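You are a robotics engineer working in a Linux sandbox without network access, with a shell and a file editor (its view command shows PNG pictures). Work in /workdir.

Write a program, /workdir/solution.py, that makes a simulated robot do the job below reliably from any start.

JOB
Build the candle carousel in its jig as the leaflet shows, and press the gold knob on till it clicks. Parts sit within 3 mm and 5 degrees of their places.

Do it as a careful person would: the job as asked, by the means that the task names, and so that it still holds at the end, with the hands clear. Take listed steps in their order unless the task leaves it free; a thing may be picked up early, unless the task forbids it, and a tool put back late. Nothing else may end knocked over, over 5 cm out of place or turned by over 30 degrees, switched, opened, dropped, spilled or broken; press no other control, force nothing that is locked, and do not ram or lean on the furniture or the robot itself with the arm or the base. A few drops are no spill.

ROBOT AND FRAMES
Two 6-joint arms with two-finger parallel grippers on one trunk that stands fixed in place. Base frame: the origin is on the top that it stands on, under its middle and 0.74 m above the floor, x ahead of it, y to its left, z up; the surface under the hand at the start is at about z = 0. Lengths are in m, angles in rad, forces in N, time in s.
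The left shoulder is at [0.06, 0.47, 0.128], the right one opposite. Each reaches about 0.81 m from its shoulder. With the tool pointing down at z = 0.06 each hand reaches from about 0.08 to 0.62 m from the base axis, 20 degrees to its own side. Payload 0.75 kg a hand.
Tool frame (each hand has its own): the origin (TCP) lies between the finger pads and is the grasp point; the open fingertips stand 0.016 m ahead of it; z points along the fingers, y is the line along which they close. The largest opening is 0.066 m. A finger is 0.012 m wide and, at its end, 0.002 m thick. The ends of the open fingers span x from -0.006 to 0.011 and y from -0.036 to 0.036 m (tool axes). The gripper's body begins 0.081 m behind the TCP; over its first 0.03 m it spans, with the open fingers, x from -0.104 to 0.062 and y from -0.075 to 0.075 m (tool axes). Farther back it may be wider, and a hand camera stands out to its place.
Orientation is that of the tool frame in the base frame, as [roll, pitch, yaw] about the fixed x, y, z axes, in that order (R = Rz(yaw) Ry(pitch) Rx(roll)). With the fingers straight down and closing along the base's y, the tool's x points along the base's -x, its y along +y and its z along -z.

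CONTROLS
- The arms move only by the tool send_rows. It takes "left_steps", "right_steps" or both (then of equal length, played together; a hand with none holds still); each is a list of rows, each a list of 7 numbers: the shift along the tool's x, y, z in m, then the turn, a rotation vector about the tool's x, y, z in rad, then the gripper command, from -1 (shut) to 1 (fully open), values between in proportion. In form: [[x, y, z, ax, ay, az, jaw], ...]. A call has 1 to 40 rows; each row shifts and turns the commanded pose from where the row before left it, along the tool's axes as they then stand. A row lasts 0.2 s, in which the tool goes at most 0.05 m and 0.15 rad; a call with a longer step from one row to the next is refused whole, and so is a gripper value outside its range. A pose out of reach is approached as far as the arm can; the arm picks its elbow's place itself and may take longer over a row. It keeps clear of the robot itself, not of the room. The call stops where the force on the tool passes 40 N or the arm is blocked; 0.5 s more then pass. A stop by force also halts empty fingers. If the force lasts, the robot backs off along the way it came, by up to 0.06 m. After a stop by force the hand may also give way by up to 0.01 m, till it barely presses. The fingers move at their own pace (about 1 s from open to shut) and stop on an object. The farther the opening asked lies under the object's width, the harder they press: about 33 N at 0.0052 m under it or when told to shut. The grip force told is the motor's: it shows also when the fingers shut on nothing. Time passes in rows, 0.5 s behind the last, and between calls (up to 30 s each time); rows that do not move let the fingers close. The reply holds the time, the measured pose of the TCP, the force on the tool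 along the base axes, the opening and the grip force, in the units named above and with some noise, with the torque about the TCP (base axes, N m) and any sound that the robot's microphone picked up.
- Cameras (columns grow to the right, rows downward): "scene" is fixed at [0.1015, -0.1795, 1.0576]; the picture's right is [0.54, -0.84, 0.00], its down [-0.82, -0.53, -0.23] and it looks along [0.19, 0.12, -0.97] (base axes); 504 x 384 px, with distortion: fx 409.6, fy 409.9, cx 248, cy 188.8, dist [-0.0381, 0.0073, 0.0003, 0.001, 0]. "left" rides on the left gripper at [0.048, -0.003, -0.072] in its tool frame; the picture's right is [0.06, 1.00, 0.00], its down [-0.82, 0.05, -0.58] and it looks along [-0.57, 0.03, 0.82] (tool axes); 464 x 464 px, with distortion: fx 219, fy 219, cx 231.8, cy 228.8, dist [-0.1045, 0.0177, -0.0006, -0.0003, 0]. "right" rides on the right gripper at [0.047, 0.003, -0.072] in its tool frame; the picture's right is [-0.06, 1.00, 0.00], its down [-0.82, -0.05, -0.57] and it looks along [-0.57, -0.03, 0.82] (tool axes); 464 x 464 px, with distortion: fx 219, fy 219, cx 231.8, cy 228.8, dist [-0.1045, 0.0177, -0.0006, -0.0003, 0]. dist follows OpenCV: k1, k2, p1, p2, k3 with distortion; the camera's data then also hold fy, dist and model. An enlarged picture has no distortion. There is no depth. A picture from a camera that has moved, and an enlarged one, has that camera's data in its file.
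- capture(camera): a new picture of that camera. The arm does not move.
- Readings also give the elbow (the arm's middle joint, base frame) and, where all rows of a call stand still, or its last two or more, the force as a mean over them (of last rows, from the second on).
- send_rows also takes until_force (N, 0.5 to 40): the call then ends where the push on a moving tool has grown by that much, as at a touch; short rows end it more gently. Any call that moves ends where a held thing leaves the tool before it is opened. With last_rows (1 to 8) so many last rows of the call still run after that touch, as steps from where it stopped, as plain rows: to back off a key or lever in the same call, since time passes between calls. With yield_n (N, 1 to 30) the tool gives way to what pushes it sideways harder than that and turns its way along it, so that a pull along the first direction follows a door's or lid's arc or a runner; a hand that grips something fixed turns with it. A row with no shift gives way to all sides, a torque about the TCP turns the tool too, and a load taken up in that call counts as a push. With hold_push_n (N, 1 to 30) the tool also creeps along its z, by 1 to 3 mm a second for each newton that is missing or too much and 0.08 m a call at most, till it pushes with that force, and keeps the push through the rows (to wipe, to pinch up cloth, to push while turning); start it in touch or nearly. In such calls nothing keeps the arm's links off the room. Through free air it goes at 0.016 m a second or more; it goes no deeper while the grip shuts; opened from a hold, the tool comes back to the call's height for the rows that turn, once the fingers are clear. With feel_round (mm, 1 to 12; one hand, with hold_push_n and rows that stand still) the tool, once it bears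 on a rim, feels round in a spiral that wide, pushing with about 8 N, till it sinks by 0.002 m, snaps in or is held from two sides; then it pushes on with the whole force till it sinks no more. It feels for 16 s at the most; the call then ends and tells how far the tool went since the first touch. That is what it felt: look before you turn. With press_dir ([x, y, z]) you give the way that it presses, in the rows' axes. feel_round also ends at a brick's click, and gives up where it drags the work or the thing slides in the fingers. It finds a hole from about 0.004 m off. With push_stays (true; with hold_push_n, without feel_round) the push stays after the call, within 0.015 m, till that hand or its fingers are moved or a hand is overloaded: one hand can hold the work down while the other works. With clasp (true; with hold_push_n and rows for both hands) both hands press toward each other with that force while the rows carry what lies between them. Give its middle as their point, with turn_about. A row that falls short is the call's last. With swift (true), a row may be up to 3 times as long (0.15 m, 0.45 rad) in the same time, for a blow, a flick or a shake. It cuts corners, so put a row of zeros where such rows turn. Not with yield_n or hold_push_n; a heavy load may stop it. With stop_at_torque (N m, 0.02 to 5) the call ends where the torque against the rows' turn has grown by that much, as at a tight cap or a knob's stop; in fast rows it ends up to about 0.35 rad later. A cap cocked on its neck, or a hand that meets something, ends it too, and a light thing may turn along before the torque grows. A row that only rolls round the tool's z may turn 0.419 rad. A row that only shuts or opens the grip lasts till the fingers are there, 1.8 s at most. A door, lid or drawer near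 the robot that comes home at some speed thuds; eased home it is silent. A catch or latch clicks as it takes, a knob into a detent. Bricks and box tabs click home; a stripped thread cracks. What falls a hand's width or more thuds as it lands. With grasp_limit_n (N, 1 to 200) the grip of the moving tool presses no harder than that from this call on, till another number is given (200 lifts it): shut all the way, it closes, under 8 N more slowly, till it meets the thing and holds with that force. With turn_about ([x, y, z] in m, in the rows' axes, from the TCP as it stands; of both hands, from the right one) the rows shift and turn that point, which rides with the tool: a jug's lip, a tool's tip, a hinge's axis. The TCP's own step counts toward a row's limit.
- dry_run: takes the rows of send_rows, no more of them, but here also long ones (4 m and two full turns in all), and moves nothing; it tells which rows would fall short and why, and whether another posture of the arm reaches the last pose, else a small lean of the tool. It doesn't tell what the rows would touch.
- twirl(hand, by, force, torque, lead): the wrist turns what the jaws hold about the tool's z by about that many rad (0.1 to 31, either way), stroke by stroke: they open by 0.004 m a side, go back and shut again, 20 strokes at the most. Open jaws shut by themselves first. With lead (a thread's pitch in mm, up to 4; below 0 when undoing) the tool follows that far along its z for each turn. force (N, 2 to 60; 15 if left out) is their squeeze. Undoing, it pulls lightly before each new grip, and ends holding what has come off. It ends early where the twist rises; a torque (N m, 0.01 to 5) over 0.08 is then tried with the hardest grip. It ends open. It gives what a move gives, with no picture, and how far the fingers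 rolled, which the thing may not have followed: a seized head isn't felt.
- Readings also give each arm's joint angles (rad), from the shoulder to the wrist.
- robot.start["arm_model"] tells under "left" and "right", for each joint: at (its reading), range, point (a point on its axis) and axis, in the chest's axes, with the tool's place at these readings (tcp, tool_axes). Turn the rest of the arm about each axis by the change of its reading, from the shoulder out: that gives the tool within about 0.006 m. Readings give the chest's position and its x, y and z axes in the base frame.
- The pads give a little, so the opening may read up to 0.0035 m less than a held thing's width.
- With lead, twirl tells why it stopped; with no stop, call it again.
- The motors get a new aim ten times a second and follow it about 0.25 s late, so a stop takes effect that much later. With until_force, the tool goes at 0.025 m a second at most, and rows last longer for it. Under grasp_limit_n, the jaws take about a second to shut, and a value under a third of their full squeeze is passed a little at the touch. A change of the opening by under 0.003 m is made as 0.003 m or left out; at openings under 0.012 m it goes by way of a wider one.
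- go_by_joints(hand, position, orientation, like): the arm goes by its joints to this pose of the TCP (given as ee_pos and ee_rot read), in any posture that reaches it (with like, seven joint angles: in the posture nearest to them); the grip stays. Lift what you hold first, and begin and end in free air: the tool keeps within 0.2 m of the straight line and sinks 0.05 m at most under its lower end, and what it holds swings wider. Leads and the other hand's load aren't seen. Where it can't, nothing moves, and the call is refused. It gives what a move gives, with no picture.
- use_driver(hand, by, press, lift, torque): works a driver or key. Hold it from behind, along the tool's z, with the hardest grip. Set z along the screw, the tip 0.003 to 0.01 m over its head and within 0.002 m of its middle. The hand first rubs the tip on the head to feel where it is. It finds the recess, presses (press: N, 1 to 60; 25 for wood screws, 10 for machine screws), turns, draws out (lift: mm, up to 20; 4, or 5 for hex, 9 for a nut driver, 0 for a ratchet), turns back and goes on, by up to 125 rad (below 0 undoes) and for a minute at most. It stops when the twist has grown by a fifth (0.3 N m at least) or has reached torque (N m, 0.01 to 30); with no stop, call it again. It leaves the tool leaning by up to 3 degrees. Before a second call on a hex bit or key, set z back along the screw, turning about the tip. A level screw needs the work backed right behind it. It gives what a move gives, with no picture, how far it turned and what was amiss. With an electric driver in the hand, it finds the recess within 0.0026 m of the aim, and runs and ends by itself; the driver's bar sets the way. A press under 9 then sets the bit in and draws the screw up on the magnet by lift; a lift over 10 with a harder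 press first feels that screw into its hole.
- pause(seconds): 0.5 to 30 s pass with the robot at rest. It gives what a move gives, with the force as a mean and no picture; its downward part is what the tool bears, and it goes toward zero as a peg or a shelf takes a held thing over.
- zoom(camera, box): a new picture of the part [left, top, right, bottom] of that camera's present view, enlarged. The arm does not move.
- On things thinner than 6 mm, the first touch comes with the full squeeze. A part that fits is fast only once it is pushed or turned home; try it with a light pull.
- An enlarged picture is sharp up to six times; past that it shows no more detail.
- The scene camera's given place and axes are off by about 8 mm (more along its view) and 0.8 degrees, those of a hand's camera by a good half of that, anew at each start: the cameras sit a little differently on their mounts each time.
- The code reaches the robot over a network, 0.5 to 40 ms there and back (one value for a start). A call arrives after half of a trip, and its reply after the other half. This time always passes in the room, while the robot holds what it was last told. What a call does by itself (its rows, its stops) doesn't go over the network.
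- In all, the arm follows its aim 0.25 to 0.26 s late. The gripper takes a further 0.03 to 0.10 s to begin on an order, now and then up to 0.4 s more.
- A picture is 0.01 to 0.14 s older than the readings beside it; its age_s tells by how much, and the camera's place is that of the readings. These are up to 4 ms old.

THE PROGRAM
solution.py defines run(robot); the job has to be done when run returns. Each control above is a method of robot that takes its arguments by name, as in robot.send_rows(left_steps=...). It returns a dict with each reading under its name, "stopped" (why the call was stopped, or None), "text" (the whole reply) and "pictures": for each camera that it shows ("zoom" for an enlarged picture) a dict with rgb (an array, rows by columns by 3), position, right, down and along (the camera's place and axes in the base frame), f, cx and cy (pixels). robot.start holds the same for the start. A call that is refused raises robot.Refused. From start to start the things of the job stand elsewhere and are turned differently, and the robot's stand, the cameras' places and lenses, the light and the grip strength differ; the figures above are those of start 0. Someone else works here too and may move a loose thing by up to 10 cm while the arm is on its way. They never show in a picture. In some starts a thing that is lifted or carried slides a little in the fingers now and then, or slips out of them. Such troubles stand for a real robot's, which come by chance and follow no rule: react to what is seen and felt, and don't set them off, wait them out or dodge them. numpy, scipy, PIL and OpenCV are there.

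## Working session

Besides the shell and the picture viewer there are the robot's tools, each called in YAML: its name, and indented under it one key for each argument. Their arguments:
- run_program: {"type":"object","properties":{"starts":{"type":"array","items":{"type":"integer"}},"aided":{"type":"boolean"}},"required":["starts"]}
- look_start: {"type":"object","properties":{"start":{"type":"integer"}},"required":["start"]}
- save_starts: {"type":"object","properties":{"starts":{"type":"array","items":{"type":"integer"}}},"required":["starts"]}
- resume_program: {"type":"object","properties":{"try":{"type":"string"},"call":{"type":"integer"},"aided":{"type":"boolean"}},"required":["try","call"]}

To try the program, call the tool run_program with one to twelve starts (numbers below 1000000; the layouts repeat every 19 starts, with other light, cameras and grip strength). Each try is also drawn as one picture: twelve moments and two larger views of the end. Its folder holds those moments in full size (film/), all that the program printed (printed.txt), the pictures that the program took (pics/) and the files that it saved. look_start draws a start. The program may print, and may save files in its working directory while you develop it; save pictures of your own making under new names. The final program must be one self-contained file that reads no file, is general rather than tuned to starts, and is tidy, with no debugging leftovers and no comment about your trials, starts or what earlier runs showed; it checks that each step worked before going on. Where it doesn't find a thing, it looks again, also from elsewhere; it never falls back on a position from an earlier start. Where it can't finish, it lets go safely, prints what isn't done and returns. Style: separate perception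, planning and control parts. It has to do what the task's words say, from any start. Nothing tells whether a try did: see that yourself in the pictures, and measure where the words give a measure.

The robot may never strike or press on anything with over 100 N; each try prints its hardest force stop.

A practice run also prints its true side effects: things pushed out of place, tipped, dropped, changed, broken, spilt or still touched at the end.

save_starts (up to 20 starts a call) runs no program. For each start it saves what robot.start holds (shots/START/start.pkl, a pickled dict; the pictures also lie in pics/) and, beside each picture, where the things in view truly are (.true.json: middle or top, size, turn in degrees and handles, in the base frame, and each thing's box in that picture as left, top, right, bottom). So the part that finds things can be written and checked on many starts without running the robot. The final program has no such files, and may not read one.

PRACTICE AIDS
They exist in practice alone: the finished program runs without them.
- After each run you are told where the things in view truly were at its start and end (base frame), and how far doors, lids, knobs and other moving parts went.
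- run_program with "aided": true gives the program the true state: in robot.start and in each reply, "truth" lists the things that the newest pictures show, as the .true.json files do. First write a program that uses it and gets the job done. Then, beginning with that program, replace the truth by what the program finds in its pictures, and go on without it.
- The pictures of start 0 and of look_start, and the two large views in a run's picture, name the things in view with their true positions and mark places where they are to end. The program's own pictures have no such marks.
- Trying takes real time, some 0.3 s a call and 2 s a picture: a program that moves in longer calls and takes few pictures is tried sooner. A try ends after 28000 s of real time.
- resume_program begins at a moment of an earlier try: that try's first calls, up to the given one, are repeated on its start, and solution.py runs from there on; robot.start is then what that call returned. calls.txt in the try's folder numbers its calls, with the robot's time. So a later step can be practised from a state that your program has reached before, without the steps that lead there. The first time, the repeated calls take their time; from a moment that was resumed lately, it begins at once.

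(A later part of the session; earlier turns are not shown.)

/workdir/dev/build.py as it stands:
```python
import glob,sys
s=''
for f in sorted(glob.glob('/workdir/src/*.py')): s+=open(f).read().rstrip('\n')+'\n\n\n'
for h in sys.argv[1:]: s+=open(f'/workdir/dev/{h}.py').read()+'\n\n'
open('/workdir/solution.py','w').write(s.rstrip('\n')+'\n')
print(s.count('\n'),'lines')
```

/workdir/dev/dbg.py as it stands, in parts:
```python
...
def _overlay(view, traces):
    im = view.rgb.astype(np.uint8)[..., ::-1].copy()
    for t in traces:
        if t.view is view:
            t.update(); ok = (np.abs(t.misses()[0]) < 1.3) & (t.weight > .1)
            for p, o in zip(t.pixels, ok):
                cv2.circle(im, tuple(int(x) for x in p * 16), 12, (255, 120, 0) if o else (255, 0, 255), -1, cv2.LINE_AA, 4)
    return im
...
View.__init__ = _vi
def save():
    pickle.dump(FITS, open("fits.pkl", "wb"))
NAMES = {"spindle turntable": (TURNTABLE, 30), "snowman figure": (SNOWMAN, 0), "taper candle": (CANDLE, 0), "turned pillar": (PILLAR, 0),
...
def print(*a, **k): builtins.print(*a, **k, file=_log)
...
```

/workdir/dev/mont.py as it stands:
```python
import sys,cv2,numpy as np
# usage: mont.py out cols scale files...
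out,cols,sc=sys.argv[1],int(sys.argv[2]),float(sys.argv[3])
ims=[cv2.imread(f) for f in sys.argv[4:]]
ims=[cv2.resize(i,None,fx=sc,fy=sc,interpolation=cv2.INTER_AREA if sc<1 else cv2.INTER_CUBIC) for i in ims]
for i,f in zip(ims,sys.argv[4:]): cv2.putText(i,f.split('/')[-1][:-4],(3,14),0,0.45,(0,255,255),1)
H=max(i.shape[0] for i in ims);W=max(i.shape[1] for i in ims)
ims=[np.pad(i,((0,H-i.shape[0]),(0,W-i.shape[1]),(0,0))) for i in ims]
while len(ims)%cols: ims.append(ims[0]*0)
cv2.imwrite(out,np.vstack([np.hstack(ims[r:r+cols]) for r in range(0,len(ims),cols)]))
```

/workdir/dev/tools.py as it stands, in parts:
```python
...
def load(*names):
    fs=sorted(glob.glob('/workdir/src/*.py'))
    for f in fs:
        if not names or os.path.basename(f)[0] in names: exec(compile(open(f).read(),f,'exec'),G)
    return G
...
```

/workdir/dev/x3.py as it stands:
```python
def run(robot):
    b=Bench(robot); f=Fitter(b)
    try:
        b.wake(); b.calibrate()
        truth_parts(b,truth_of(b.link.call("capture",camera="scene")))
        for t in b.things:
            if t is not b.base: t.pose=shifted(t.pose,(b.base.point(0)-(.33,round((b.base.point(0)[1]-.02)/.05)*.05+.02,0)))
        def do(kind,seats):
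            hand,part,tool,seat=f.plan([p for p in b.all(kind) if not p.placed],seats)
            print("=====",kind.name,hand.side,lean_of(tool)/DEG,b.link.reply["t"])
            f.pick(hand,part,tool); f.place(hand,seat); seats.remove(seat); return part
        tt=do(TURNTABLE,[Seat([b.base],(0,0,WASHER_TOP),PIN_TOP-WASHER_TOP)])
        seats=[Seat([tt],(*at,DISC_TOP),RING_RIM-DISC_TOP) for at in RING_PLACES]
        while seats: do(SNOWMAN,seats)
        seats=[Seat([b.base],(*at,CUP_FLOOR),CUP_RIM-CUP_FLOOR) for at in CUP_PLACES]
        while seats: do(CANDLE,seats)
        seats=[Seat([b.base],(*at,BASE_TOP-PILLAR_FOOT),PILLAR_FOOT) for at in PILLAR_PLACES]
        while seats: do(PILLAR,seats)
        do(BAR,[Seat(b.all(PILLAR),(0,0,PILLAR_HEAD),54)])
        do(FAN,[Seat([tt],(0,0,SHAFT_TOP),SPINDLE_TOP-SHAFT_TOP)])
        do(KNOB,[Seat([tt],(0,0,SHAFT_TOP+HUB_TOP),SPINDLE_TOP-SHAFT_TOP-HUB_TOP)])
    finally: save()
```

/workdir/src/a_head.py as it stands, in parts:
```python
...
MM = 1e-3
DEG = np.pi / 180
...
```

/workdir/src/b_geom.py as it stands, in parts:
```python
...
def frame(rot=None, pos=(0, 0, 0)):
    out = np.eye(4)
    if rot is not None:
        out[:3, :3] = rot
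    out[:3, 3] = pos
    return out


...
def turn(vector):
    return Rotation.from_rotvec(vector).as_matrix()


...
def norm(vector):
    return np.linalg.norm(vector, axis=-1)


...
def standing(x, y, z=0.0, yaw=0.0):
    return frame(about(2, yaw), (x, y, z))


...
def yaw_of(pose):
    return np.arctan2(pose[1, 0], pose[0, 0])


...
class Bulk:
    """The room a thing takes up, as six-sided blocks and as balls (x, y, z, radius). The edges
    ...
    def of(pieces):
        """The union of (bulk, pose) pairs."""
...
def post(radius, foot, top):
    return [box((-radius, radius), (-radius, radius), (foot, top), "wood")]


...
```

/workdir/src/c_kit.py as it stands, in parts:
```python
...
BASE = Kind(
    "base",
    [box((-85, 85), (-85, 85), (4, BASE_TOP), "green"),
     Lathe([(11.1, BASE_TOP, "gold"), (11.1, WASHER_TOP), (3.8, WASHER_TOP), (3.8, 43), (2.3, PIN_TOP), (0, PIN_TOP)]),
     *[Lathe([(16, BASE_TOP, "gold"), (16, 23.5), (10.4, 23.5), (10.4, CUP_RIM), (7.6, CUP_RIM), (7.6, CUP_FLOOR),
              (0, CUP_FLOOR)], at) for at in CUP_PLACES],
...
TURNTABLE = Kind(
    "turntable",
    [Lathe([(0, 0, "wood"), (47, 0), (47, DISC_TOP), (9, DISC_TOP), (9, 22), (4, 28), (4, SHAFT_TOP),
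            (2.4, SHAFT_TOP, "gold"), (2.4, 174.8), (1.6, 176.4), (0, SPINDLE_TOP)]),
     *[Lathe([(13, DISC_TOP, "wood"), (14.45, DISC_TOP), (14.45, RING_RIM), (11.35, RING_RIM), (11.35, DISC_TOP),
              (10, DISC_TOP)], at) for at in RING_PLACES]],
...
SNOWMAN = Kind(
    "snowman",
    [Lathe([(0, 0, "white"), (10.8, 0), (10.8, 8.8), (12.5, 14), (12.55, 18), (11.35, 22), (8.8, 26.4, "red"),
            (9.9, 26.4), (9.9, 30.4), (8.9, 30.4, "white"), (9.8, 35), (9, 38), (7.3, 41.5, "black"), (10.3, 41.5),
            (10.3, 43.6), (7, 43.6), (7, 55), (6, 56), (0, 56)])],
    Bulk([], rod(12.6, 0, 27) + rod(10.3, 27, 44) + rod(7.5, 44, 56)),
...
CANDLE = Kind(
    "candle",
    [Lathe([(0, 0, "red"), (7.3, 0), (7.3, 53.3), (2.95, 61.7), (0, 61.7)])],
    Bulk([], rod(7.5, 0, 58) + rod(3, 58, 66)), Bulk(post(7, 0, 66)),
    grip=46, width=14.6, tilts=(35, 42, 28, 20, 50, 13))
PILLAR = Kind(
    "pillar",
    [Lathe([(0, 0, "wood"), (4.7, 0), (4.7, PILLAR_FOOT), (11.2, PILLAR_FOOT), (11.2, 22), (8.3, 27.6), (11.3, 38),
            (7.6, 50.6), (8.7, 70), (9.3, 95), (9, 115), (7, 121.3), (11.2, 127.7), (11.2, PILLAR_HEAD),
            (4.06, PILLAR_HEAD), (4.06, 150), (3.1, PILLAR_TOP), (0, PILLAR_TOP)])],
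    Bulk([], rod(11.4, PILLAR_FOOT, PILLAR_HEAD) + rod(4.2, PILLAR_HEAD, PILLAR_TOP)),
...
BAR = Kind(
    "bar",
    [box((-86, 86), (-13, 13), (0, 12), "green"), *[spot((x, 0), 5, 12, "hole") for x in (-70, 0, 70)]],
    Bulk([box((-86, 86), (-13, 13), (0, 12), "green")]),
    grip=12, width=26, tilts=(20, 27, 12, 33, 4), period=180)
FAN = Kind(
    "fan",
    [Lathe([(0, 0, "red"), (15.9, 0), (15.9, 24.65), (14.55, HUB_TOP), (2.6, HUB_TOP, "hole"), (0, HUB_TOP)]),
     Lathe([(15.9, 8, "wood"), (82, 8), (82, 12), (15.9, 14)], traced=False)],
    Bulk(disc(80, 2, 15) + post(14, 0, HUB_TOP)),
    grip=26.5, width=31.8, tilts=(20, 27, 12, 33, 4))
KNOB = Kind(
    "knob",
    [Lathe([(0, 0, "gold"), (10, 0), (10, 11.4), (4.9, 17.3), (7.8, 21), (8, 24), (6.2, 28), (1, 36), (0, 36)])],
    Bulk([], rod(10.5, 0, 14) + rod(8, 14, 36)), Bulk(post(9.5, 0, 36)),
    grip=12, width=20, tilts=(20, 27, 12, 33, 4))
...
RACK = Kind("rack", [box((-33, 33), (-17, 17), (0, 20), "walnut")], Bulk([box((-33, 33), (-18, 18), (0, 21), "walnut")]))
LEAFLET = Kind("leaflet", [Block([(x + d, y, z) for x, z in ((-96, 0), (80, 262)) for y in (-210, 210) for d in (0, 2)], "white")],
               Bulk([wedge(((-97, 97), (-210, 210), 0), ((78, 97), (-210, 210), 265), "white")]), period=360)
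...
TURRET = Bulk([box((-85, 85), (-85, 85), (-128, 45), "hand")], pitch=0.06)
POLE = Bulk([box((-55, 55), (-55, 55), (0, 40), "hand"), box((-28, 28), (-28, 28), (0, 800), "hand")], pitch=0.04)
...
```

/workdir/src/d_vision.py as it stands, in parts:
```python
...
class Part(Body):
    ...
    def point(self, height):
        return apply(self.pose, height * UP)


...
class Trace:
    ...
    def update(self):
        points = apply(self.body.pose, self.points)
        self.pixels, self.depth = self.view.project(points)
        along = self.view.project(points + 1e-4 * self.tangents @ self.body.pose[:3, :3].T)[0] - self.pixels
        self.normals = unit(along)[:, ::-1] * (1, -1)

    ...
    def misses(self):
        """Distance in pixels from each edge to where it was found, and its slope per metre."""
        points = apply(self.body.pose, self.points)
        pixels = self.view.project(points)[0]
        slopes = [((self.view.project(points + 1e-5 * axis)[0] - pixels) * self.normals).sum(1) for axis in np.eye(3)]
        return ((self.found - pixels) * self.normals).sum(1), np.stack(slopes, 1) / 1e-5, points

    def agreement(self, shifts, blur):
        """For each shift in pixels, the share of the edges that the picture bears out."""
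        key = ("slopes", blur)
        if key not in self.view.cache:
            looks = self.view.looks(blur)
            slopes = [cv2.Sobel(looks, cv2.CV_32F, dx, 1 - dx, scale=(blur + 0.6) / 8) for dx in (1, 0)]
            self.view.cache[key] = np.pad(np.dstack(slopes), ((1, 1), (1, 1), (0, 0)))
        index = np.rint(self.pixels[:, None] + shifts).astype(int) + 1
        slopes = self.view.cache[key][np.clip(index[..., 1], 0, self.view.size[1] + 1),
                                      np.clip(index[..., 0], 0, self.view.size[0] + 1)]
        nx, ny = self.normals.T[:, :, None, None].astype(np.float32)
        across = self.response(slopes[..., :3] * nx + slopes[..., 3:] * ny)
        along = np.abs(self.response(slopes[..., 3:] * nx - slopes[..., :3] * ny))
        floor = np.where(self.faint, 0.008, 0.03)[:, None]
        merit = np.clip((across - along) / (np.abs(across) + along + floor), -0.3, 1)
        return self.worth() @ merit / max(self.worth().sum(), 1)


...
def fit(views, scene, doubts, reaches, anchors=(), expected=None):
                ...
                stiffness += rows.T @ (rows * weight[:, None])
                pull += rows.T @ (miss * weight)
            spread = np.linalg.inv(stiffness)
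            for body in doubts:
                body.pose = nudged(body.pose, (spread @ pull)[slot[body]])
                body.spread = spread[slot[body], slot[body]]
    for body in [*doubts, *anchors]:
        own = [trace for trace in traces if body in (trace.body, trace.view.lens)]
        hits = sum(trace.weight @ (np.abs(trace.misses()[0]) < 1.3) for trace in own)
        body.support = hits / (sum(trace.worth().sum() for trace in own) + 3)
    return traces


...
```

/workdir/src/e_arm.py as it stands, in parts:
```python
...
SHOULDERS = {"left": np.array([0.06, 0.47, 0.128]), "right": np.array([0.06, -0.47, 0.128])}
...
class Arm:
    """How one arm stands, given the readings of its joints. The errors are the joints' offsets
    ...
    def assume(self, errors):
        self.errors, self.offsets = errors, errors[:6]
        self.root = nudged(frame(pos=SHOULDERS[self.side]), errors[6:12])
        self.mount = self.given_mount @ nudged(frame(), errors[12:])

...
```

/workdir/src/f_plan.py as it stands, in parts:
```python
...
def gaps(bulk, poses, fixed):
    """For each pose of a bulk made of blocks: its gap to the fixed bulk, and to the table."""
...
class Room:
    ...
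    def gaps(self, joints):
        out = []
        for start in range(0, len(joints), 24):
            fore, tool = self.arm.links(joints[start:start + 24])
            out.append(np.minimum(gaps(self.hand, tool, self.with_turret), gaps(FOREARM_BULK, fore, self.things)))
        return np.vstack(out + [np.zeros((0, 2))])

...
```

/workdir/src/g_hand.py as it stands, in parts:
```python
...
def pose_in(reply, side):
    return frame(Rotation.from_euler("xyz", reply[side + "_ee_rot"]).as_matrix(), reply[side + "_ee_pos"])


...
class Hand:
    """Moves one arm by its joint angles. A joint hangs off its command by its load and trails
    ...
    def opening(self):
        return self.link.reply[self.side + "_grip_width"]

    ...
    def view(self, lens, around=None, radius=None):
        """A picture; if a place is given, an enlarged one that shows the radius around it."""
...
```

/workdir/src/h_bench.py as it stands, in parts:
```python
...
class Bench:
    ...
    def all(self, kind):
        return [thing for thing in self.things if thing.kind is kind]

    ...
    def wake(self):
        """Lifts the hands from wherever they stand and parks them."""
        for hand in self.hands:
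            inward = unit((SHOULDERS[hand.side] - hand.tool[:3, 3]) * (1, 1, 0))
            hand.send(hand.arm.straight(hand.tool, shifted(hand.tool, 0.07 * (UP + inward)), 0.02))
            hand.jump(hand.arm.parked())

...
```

View /workdir/out/m.png

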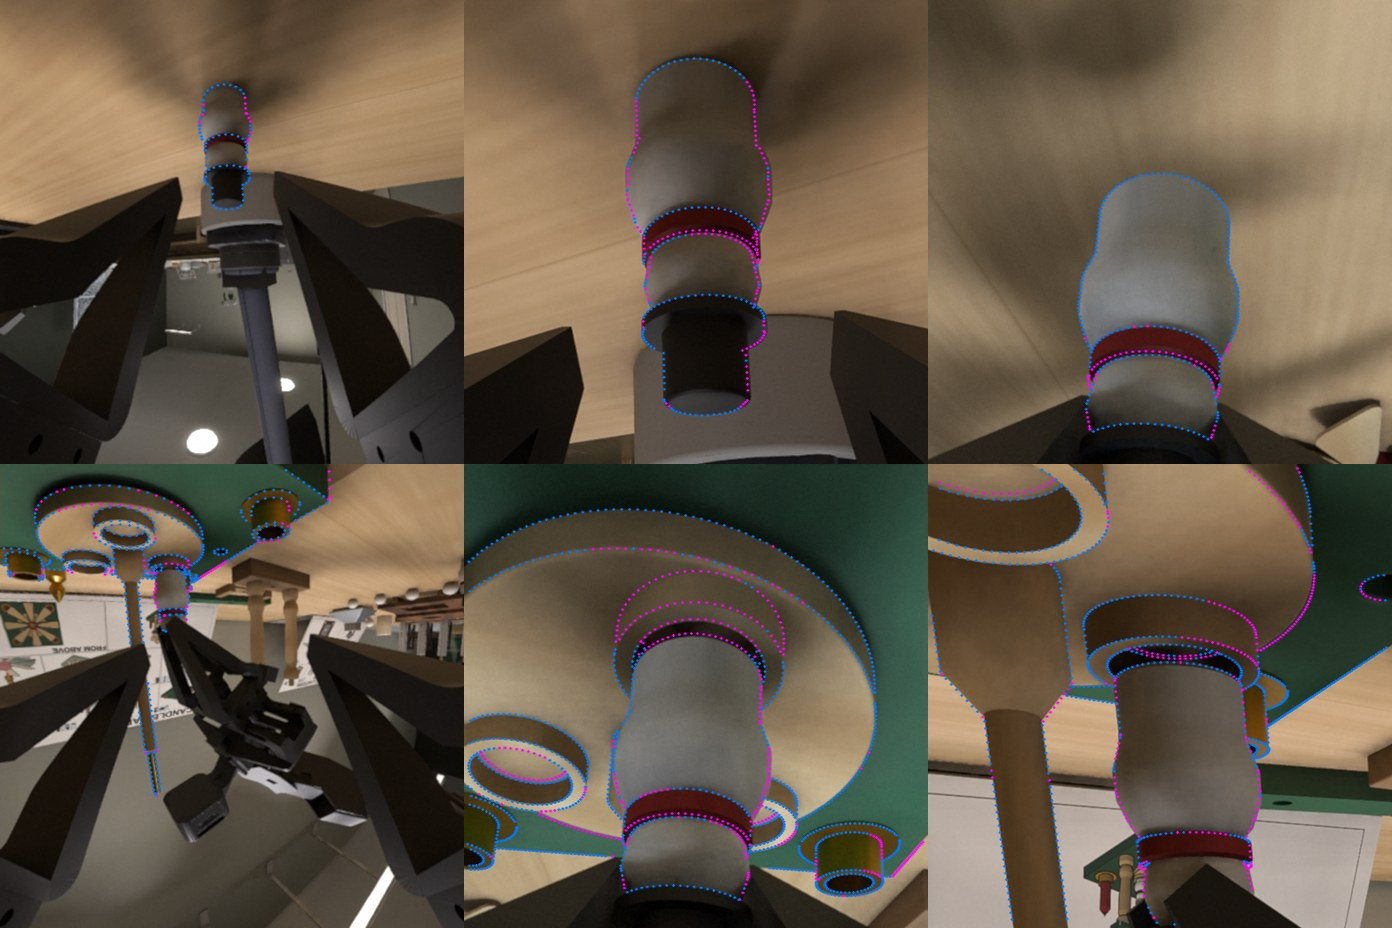

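```bash
cd /workdir && python3 - <<'EOF'
s=open('src/d_vision.py').read()
s=s.replace("hits = sum(trace.weight @ (np.abs(trace.misses()[0]) < 1.3) for trace in own)","hits = sum(trace.weight @ trace.met() for trace in own)")
s=s.replace('''    def agreement(self''','''    def met(self):
        """Which edges were found where they are expected."""
        return np.abs(self.misses()[0]) < np.clip(0.35 * MM / self.depth * self.view.focal[0], 1.3, 1.8)

    def agreement(self''')
open('src/d_vision.py','w').write(s)
s=open('src/j_fit.py').read()
s=s.replace("0.35:","0.2:").replace(">= 0.35",">= 0.2")
open('src/j_fit.py','w').write(s)
s=open('dev/dbg.py').read()
s=s.replace("(np.abs(t.misses()[0]) < 1.3)","t.met()")
s=s.replace('''def save():
''','''SENDS=[]
_send=Hand.send
def _s(self,commands,**o):
    q0,c0,t0=self.joints,self.command,self.link.reply["t"]
    try: _send(self,commands,**o)
    finally: SENDS.append(dict(side=self.side,q0=q0,c0=c0,t0=t0,cmds=np.array(commands),c=self.command,q=self.joints,t=self.link.reply["t"],by=sys._getframe(1).f_code.co_name,held=self.held and self.held.kind.name,learnt=self.learnt.copy(),f=self.link.reply[self.side+"_ft_force"]))
Hand.send=_s
def save():
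    pickle.dump(SENDS, open("sends.pkl", "wb"))
''')
open('dev/dbg.py','w').write(s)
s=open('dev/x3.py').read()
s=s.replace("    finally: save()","    except Exception as e:\n        import traceback; print(traceback.format_exc()[-600:])\n    finally: save()")
open('dev/x3.py','w').write(s)
EOF
python3 dev/build.py dbg x3
```

```text
1652 lines
```

run_program:
  starts: [7,1]
  aided: true

```text
start 7: the program ran to its end; ended at 95 s after 59 calls; force stops 0; side effects: none; picture: runs/017_start7/film.png
truly, at the start (base frame, m): spindle turntable middle [0.39, 0.247, 0.089], turned -72.0 degrees; snowman figure middle [0.133, -0.037, 0.028], turned 124.0 degrees; snowman figure middle [0.173, -0.107, 0.028], turned -123.0 degrees; snowman figure middle [0.206, 0.266, 0.028], turned 128.0 degrees; taper candle middle [0.46, -0.222, 0.038], turned -90.0 degrees; taper candle middle [0.46, -0.277, 0.038], turned -90.0 degrees; taper candle middle [0.46, -0.332, 0.038], turned -90.0 degrees; taper candle middle [0.46, -0.387, 0.038], turned -90.0 degrees; turned pillar middle [0.385, 0.143, 0.082], turned -90.0 degrees; turned pillar middle [0.385, 0.077, 0.082], turned -90.0 degrees; bridge bar middle [0.522, 0.139, 0.006], turned 99.0 degrees; fan wheel middle [0.249, -0.355, 0.013], turned -28.0 degrees; spindle knob middle [0.477, -0.126, 0.018], turned 62.0 degrees; carousel base middle [0.33, -0.08, 0.024], turned -90.0 degrees; ball knob middle [0.352, 0.385, 0.01], turned 0.0 degrees; ball knob middle [0.408, 0.385, 0.01], turned 0.0 degrees
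truly, at the end (base frame, m): spindle turntable middle [0.446, 0.273, 0.089], turned -79.0 degrees; snowman figure middle [0.133, -0.037, 0.028], turned 124.0 degrees; snowman figure middle [0.173, -0.107, 0.028], turned -123.0 degrees; snowman figure middle [0.206, 0.266, 0.028], turned 128.0 degrees; taper candle middle [0.46, -0.222, 0.038], turned -90.0 degrees; taper candle middle [0.46, -0.277, 0.038], turned -90.0 degrees; taper candle middle [0.46, -0.332, 0.038], turned -90.0 degrees; taper candle middle [0.46, -0.387, 0.038], turned -90.0 degrees; turned pillar middle [0.385, 0.143, 0.082], turned -90.0 degrees; turned pillar middle [0.385, 0.077, 0.082], turned -90.0 degrees; bridge bar middle [0.522, 0.139, 0.006], turned 99.0 degrees; fan wheel middle [0.249, -0.355, 0.013], turned -28.0 degrees; spindle knob middle [0.477, -0.126, 0.018], turned 62.0 degrees; ball knob middle [0.352, 0.385, 0.01], turned 0.0 degrees; ball knob middle [0.408, 0.385, 0.01], turned 0.0 degrees; ball knob middle [0.296, 0.385, 0.01], turned 0.0 degrees

start 1: the program ran to its end; ended at 112 s after 70 calls; force stops 0; side effects: carousel table is still touched; picture: runs/017_start1/film.png
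truly, at the start (base frame, m): spindle turntable middle [0.348, 0.397, 0.089], turned 91.0 degrees; snowman figure middle [0.404, 0.3, 0.028], turned -46.0 degrees; snowman figure middle [0.151, 0.069, 0.028], turned -35.0 degrees; snowman figure middle [0.49, -0.071, 0.028], turned -41.0 degrees; taper candle middle [0.46, -0.122, 0.038], turned -90.0 degrees; taper candle middle [0.46, -0.177, 0.038], turned -90.0 degrees; taper candle middle [0.46, -0.232, 0.038], turned -90.0 degrees; taper candle middle [0.46, -0.287, 0.038], turned -90.0 degrees; turned pillar middle [0.385, 0.243, 0.082], turned -90.0 degrees; turned pillar middle [0.385, 0.177, 0.082], turned -90.0 degrees; bridge bar middle [0.132, 0.232, 0.006], turned -92.0 degrees; fan wheel middle [0.192, -0.249, 0.013], turned 151.0 degrees; spindle knob middle [0.537, -0.007, 0.018], turned 115.0 degrees; carousel base middle [0.33, 0.02, 0.024], turned -90.0 degrees; ball knob middle [0.408, 0.485, 0.01], turned 0.0 degrees; ball knob middle [0.352, 0.485, 0.01], turned 0.0 degrees
truly, at the end (base frame, m): spindle turntable middle [0.349, 0.396, 0.117], turned 91.0 degrees; snowman figure middle [0.404, 0.3, 0.028], turned -46.0 degrees; snowman figure middle [0.151, 0.069, 0.028], turned -35.0 degrees; snowman figure middle [0.49, -0.071, 0.028], turned -41.0 degrees; taper candle middle [0.46, -0.122, 0.038], turned -90.0 degrees; taper candle middle [0.46, -0.177, 0.038], turned -90.0 degrees; taper candle middle [0.46, -0.232, 0.038], turned -90.0 degrees; taper candle middle [0.46, -0.287, 0.038], turned -90.0 degrees; turned pillar middle [0.385, 0.243, 0.082], turned -90.0 degrees; turned pillar middle [0.385, 0.177, 0.082], turned -90.0 degrees; bridge bar middle [0.132, 0.232, 0.006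], turned -92.0 degrees; fan wheel middle [0.192, -0.249, 0.013], turned 151.0 degrees; spindle knob middle [0.537, -0.007, 0.018], turned 115.0 degrees; ball knob middle [0.352, 0.485, 0.01], turned 0.0 degrees; ball knob middle [0.408, 0.485, 0.01], turned 0.0 degrees; ball knob middle [0.24, 0.485, 0.01], turned 0.0 degrees
```

```bash
cd /workdir; cat > dev/lg.sh <<'EOF'
sed -n '/=====/,$p' /workdir/runs/$1/log.txt | grep -v "^  fit" | grep -v "^   run" | sed 's/sd \[[^]]*\]//' | cut -c1-130
EOF
sh dev/lg.sh 017_start7 | tail -n +16;  sh dev/lg.sh 017_start1 | grep -v watch
```

```text
===== turntable left 145.0 100.9
gripped turntable left 0.0067 [ 0.67 -0.53  6.78]
=do(TURNTABLE,[Seat([b.base],(0,0,WASHER_TOP),PIN_TOP-WASHER_TOP)])
  File "solution.py", line 1637, in do
    f.pick(hand,part,tool); f.place(hand,seat); seats.remove(seat); return part
                            ~~~~~~~^^^^^^^^^^^
  File "solution.py", line 1543, in place
    bench.go(hand, hand.arm.joints(raised(tools[merits.argmax()], seat.mouth + HOVER)))
    ~~~~~~~~^^^^^^^^^^^^^^^^^^^^^^^^^^^^^^^^^^^^^^^^^^^^^^^^^^^^^^^^^^^^^^^^^^^^^^^^^^^
  File "solution.py", line 1305, in go
    raise Trouble(f"no clear way for the {hand.side} arm")
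<run_path>.Trouble: no clear way for the left arm
```

```bash
cd /workdir; sh dev/lg.sh 017_start7 | head -3; tail -n 8 runs/017_start7/calls.txt | tr '\n' ';'; cat dev/tr.py; python3 - <<'EOF'
import json,glob
t=json.load(open(glob.glob('/workdir/shots/1/pics/*scene*.true.json')[0]))
t=t['things'] if isinstance(t,dict) else t
print(t[0]); 
names={}
for s in range(19):
    d={}
    for f in glob.glob(f'/workdir/shots/{s}/pics/*.true.json'):
        t=json.load(open(f)); t=t['things'] if isinstance(t,dict) else t
        for x in t: d[(x['name'],*x['centre'])]=x
    from collections import Counter
    c=Counter(k[0] for k in d); print(s,[c[n] for n in ("spindle turntable","snowman figure","taper candle","turned pillar","bridge bar","fan wheel","spindle knob","carousel leaflet")],end='; ')
    for x in d.values(): names[x['name']]=(x['size'],x['centre'])
print(); print(names)
EOF
```

```text
===== turntable left 135.0 89.4
Traceback (most recent call last):
  File "solution.py", line 1638, in run
52 84.2 s send_rows;53 84.2 s capture;54 84.2 s zoom;55 89.4 s send_rows;56 89.5 s capture;57 95.2 s send_rows;58 95.2 s capture;59 95.3 s zoom;import json
for i in range(19):
    t=json.load(open(f'shots/{i}/pics/000_scene.true.json'))['things']
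    print(i,' | '.join(f"{x['name'].split()[0][:4]}{x['name'].split()[1][:2]} {x['centre'][0]:.3f},{x['centre'][1]:.3f},{x['yaw']:.0f}" for x in t))
{'name': 'spindle turntable', 'centre': [0.348, 0.397, 0.089], 'size': [0.094, 0.094, 0.177], 'yaw': 91.0, 'tilt': 0, 'foot_top_z': [0.0, 0.177], 'box': [199, 61, 227, 103]}
0 [1, 3, 4, 2, 1, 1, 1, 0]; 1 [1, 3, 4, 2, 1, 1, 1, 0]; 2 [1, 3, 4, 2, 1, 1, 1, 1]; 3 [1, 3, 4, 2, 1, 1, 1, 1]; 4 [1, 3, 4, 2, 1, 1, 1, 0]; 5 [1, 3, 4, 2, 1, 1, 1, 1]; 6 [1, 3, 4, 2, 1, 1, 1, 0]; 7 [1, 3, 4, 2, 1, 1, 1, 0]; 8 [1, 3, 4, 2, 1, 1, 1, 1]; 9 [1, 3, 4, 2, 1, 1, 1, 0]; 10 [1, 3, 4, 2, 1, 1, 1, 1]; 11 [1, 2, 4, 2, 1, 1, 1, 1]; 12 [1, 3, 4, 2, 1, 1, 1, 0]; 13 [1, 3, 4, 2, 1, 1, 1, 0]; 14 [1, 3, 4, 2, 1, 1, 1, 0]; 15 [1, 3, 4, 2, 1, 1, 1, 0]; 16 [1, 2, 4, 2, 1, 1, 1, 1]; 17 [1, 3, 4, 2, 1, 1, 1, 1]; 18 [1, 3, 4, 2, 1, 1, 1, 0]; 
{'spindle turntable': ([0.094, 0.094, 0.177], [0.19, 0.122, 0.089]), 'snowman figure': ([0.025, 0.025, 0.056], [0.167, -0.06, 0.028]), 'taper candle': ([0.015, 0.015, 0.066], [0.46, -0.437, 0.038]), 'turned pillar': ([0.022, 0.022, 0.151], [0.385, 0.027, 0.082]), 'bridge bar': ([0.172, 0.026, 0.012], [0.498, -0.019, 0.013]), 'fan wheel': ([0.164, 0.164, 0.026], [0.186, -0.333, 0.013]), 'spindle knob': ([0.02, 0.02, 0.036], [0.526, -0.214, 0.018]), 'carousel base': ([0.17, 0.17, 0.04], [0.33, -0.13, 0.024]), 'ball knob': ([0.022, 0.022, 0.02], [0.296, 0.335, 0.01]), 'carousel leaflet': ([0.42, 0.193, 0.265], [0.631, -0.046, 0.133]), 'tin roof': ([0.092, 0.092, 0.069], [0.465, 0.41, 0.035]), 'square top frame': ([0.15, 0.15, 0.01], [0.3, 0.41, 0.017]), 'lantern base': ([0.15, 0.15, 0.022], [0.32, 0.61, 0.015])}
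```

```bash
cd /workdir; python3 - <<'EOF'
import json,glob,pickle
LAY={}
for s in range(19):
    d={}
    for f in glob.glob(f'/workdir/shots/{s}/pics/*.true.json'):
        t=json.load(open(f)); t=t['things'] if isinstance(t,dict) else t
        for x in t: d[(x['name'],*x['centre'])]=x
    LAY[s]=list(d.values())
    yb=[x for x in LAY[s] if x['name']=='carousel base'][0]['centre'][1]
    far=max((x for x in LAY[s] if x['name'].split()[0] in('spindle','snowman','bridge','fan')),key=lambda x:x['centre'][0]+x['size'][1]/2)
    top=max((x for x in LAY[s] if x['name'].split()[0] in('spindle','snowman','bridge','fan')),key=lambda x:x['centre'][1])
    print(s,yb,[(x['centre'][:2],x['yaw']) for x in LAY[s] if 'leaflet' in x['name']],far['name'],far['centre'][:2],'|',top['name'],top['centre'][0],round(top['centre'][1]-yb,3))
pickle.dump(LAY,open('dev/layouts.pkl','wb'))
EOF
python3 dev/mont.py out/m.png 4 0.62 $(for i in 0 2 3 5 8 10 11 16 17 4 13 15; do echo shots/$i/pics/000_scene.png; done)
```

```text
0 -0.13 [] snowman figure [0.509, 0.026] | spindle turntable 0.285 0.373
1 0.02 [] spindle knob [0.537, -0.007] | spindle turntable 0.348 0.377
2 -0.03 [([0.679, -0.03], -90.0)] spindle knob [0.527, 0.003] | snowman figure 0.318 0.282
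3 0.02 [([0.679, 0.02], -90.0)] spindle turntable [0.498, 0.001] | snowman figure 0.371 0.403
4 -0.18 [] bridge bar [0.506, -0.155] | snowman figure 0.263 0.32
5 0.02 [([0.643, -0.044], -90.0)] snowman figure [0.486, -0.053] | bridge bar 0.337 0.355
6 -0.03 [] snowman figure [0.539, 0.125] | bridge bar 0.442 0.363
7 -0.08 [] bridge bar [0.522, 0.139] | snowman figure 0.206 0.346
8 0.02 [([0.675, 0.019], -89.0)] snowman figure [0.481, 0.012] | bridge bar 0.301 0.306
9 0.02 [] bridge bar [0.476, 0.391] | bridge bar 0.476 0.371
10 0.02 [([0.672, 0.035], -91.0)] spindle knob [0.587, -0.213] | snowman figure 0.259 0.356
11 -0.13 [([0.679, -0.13], -90.0)] spindle knob [0.474, -0.167] | snowman figure 0.254 0.402
12 -0.03 [] bridge bar [0.48, 0.211] | snowman figure 0.299 0.382
13 -0.08 [] bridge bar [0.483, 0.161] | snowman figure 0.347 0.399
14 0.02 [] bridge bar [0.551, 0.269] | snowman figure 0.271 0.422Traceback (most recent call last):
  File "<stdin>", line 9, in <module>
IndexError: list index out of range
```

View /workdir/out/m.png

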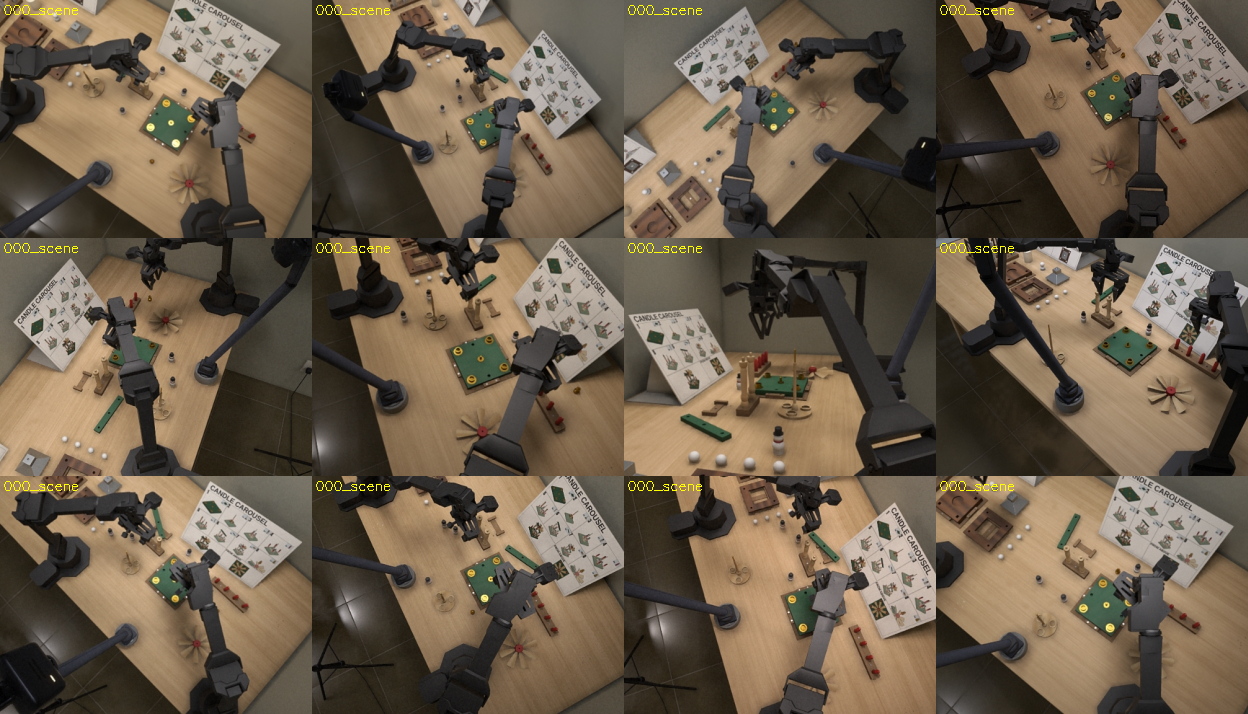

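```bash
cd /workdir; python3 - <<'EOF'
import json,glob,pickle
LAY={}
for s in range(19):
    d={}
    for f in glob.glob(f'/workdir/shots/{s}/pics/*.true.json'):
        t=json.load(open(f)); t=t['things'] if isinstance(t,dict) else t
        for x in t: d[(x['name'],*x['centre'])]=x
    LAY[s]=list(d.values())
pickle.dump(LAY,open('dev/layouts.pkl','wb'))
EOF
cat > dev/sim.py <<'EOF'
"""offline kinematic harness: python3 sim.py layouts..."""
from tools import *
import traceback
g=load(); globals().update(g)
LAY=pickle.load(open('/workdir/dev/layouts.pkl','rb'))
YB={0:-.13,11:-.13,18:-.13,4:-.18,15:-.18,7:-.08,13:-.08,2:-.03,6:-.03,12:-.03}
NAMES={"spindle turntable":(TURNTABLE,30),"snowman figure":(SNOWMAN,0),"taper candle":(CANDLE,0),"turned pillar":(PILLAR,0),"bridge bar":(BAR,0),"fan wheel":(FAN,0),"spindle knob":(KNOB,0)}
class Fake:
    class Refused(Exception): pass
    def __init__(s,n):
        s.start=pickle.load(open(f'/workdir/shots/{n}/start.pkl','rb')); s.P={k:pose_in(s.start,k) for k in SHOULDERS}; s.w={k:.066 for k in SHOULDERS}; s.t=0; s.wmin={k:0 for k in SHOULDERS}
    def reply(s):
        r={'stopped':None,'text':'click','t':s.t}
        for k,P in s.P.items(): r.update({k+'_ee_pos':P[:3,3],k+'_ee_rot':Rotation.from_matrix(P[:3,:3]).as_euler('xyz'),k+'_grip_width':s.w[k],k+'_ft_force':[0,0,0]})
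        return r
    def send_rows(s,left_steps=(),right_steps=(),**o):
        for k,rows in(('left',left_steps),('right',right_steps)):
            for r in rows:
                if norm(r[:3])>.05 or norm(r[3:6])>.15: raise s.Refused(f'row {r}')
                s.P[k]=s.P[k]@frame(turn(r[3:6]),r[:3]); s.w[k]=max((r[6]+1)*.033,s.wmin[k]); s.t+=.2
        s.t+=.5; return s.reply()
    def go_by_joints(s,hand,position,orientation,**o):
        s.P[hand]=frame(Rotation.from_euler('xyz',orientation).as_matrix(),position); return s.reply()
Hand.play=lambda s,j,w:np.zeros(np.shape(j))
def setup(n,seed=0):
    rng=np.random.default_rng(seed*100+n); robot=Fake(n); b=Bench(robot); yb=YB.get(n,.02)
    for h in b.hands: h.arm.assume(rng.normal(0,1,18)*Arm.DOUBT*.7)
    b.wake(); b.base=Part(BASE,standing(.33,yb,0,BASE_YAW)); b.things=[b.base]
    for t in LAY[n]:
        if t['name'] in NAMES:
            kind,dy=NAMES[t['name']]; b.things.append(Part(kind,standing(*t['centre'][:2],t['foot_top_z'][0],(t['yaw']+dy)*DEG)))
            if kind in(CANDLE,PILLAR): b.things.append(Part(RACK,standing(*t['centre'][:2],0,90*DEG)))
    if len(b.all(SNOWMAN))<3: b.things.append(Part(SNOWMAN,standing(.14,-.06)))
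    lf=[t for t in LAY[n] if 'leaflet' in t['name']]
    b.things.append(Part(LEAFLET,standing(*(lf[0]['centre'][:2] if lf else(.679,yb)),0,0)))
    if seed:
        for p in b.things:
            if p.kind in(TURNTABLE,SNOWMAN,BAR,FAN,KNOB) and rng.random()<.5:
                for _ in range(50):
                    q=standing(*(p.point(0)[:2]+rng.uniform(-.07,.07,2)),0,yaw_of(p.pose)+rng.normal(0,.3))
                    if q[0,3]>.08 and gaps(Bulk(post(p.kind.radius/MM*.85,0,30)),q[None],Bulk.of([(o.kind.bulk,o.pose) for o in b.things if o is not p]+[(POLE,frame())]+[(TURRET,h.arm.root) for h in b.hands]))[0,0]>.02: p.pose=q; break
    b.surveyed=True
    return robot,b
BASE_YAW=0.
EOF
python3 - <<'EOF'
import pickle
F=pickle.load(open('/workdir/runs/016_start7/fits.pkl','rb'))
print([(n,p[:3,3].round(3),p[:2,0].round(2)) for n,p,_,_ in F[-1]['scene']][:4])
EOF
```

```text
[('base', array([ 0.339, -0.08 ,  0.   ]), array([1., 0.])), ('turntable', array([ 0.339, -0.08 ,  0.027]), array([-0.97, -0.24])), ('snowman', array([ 0.14 , -0.036,  0.001]), array([-0.68,  0.73])), ('snowman', array([ 0.347, -0.05 ,  0.035]), array([ 0.21, -0.98]))]
```

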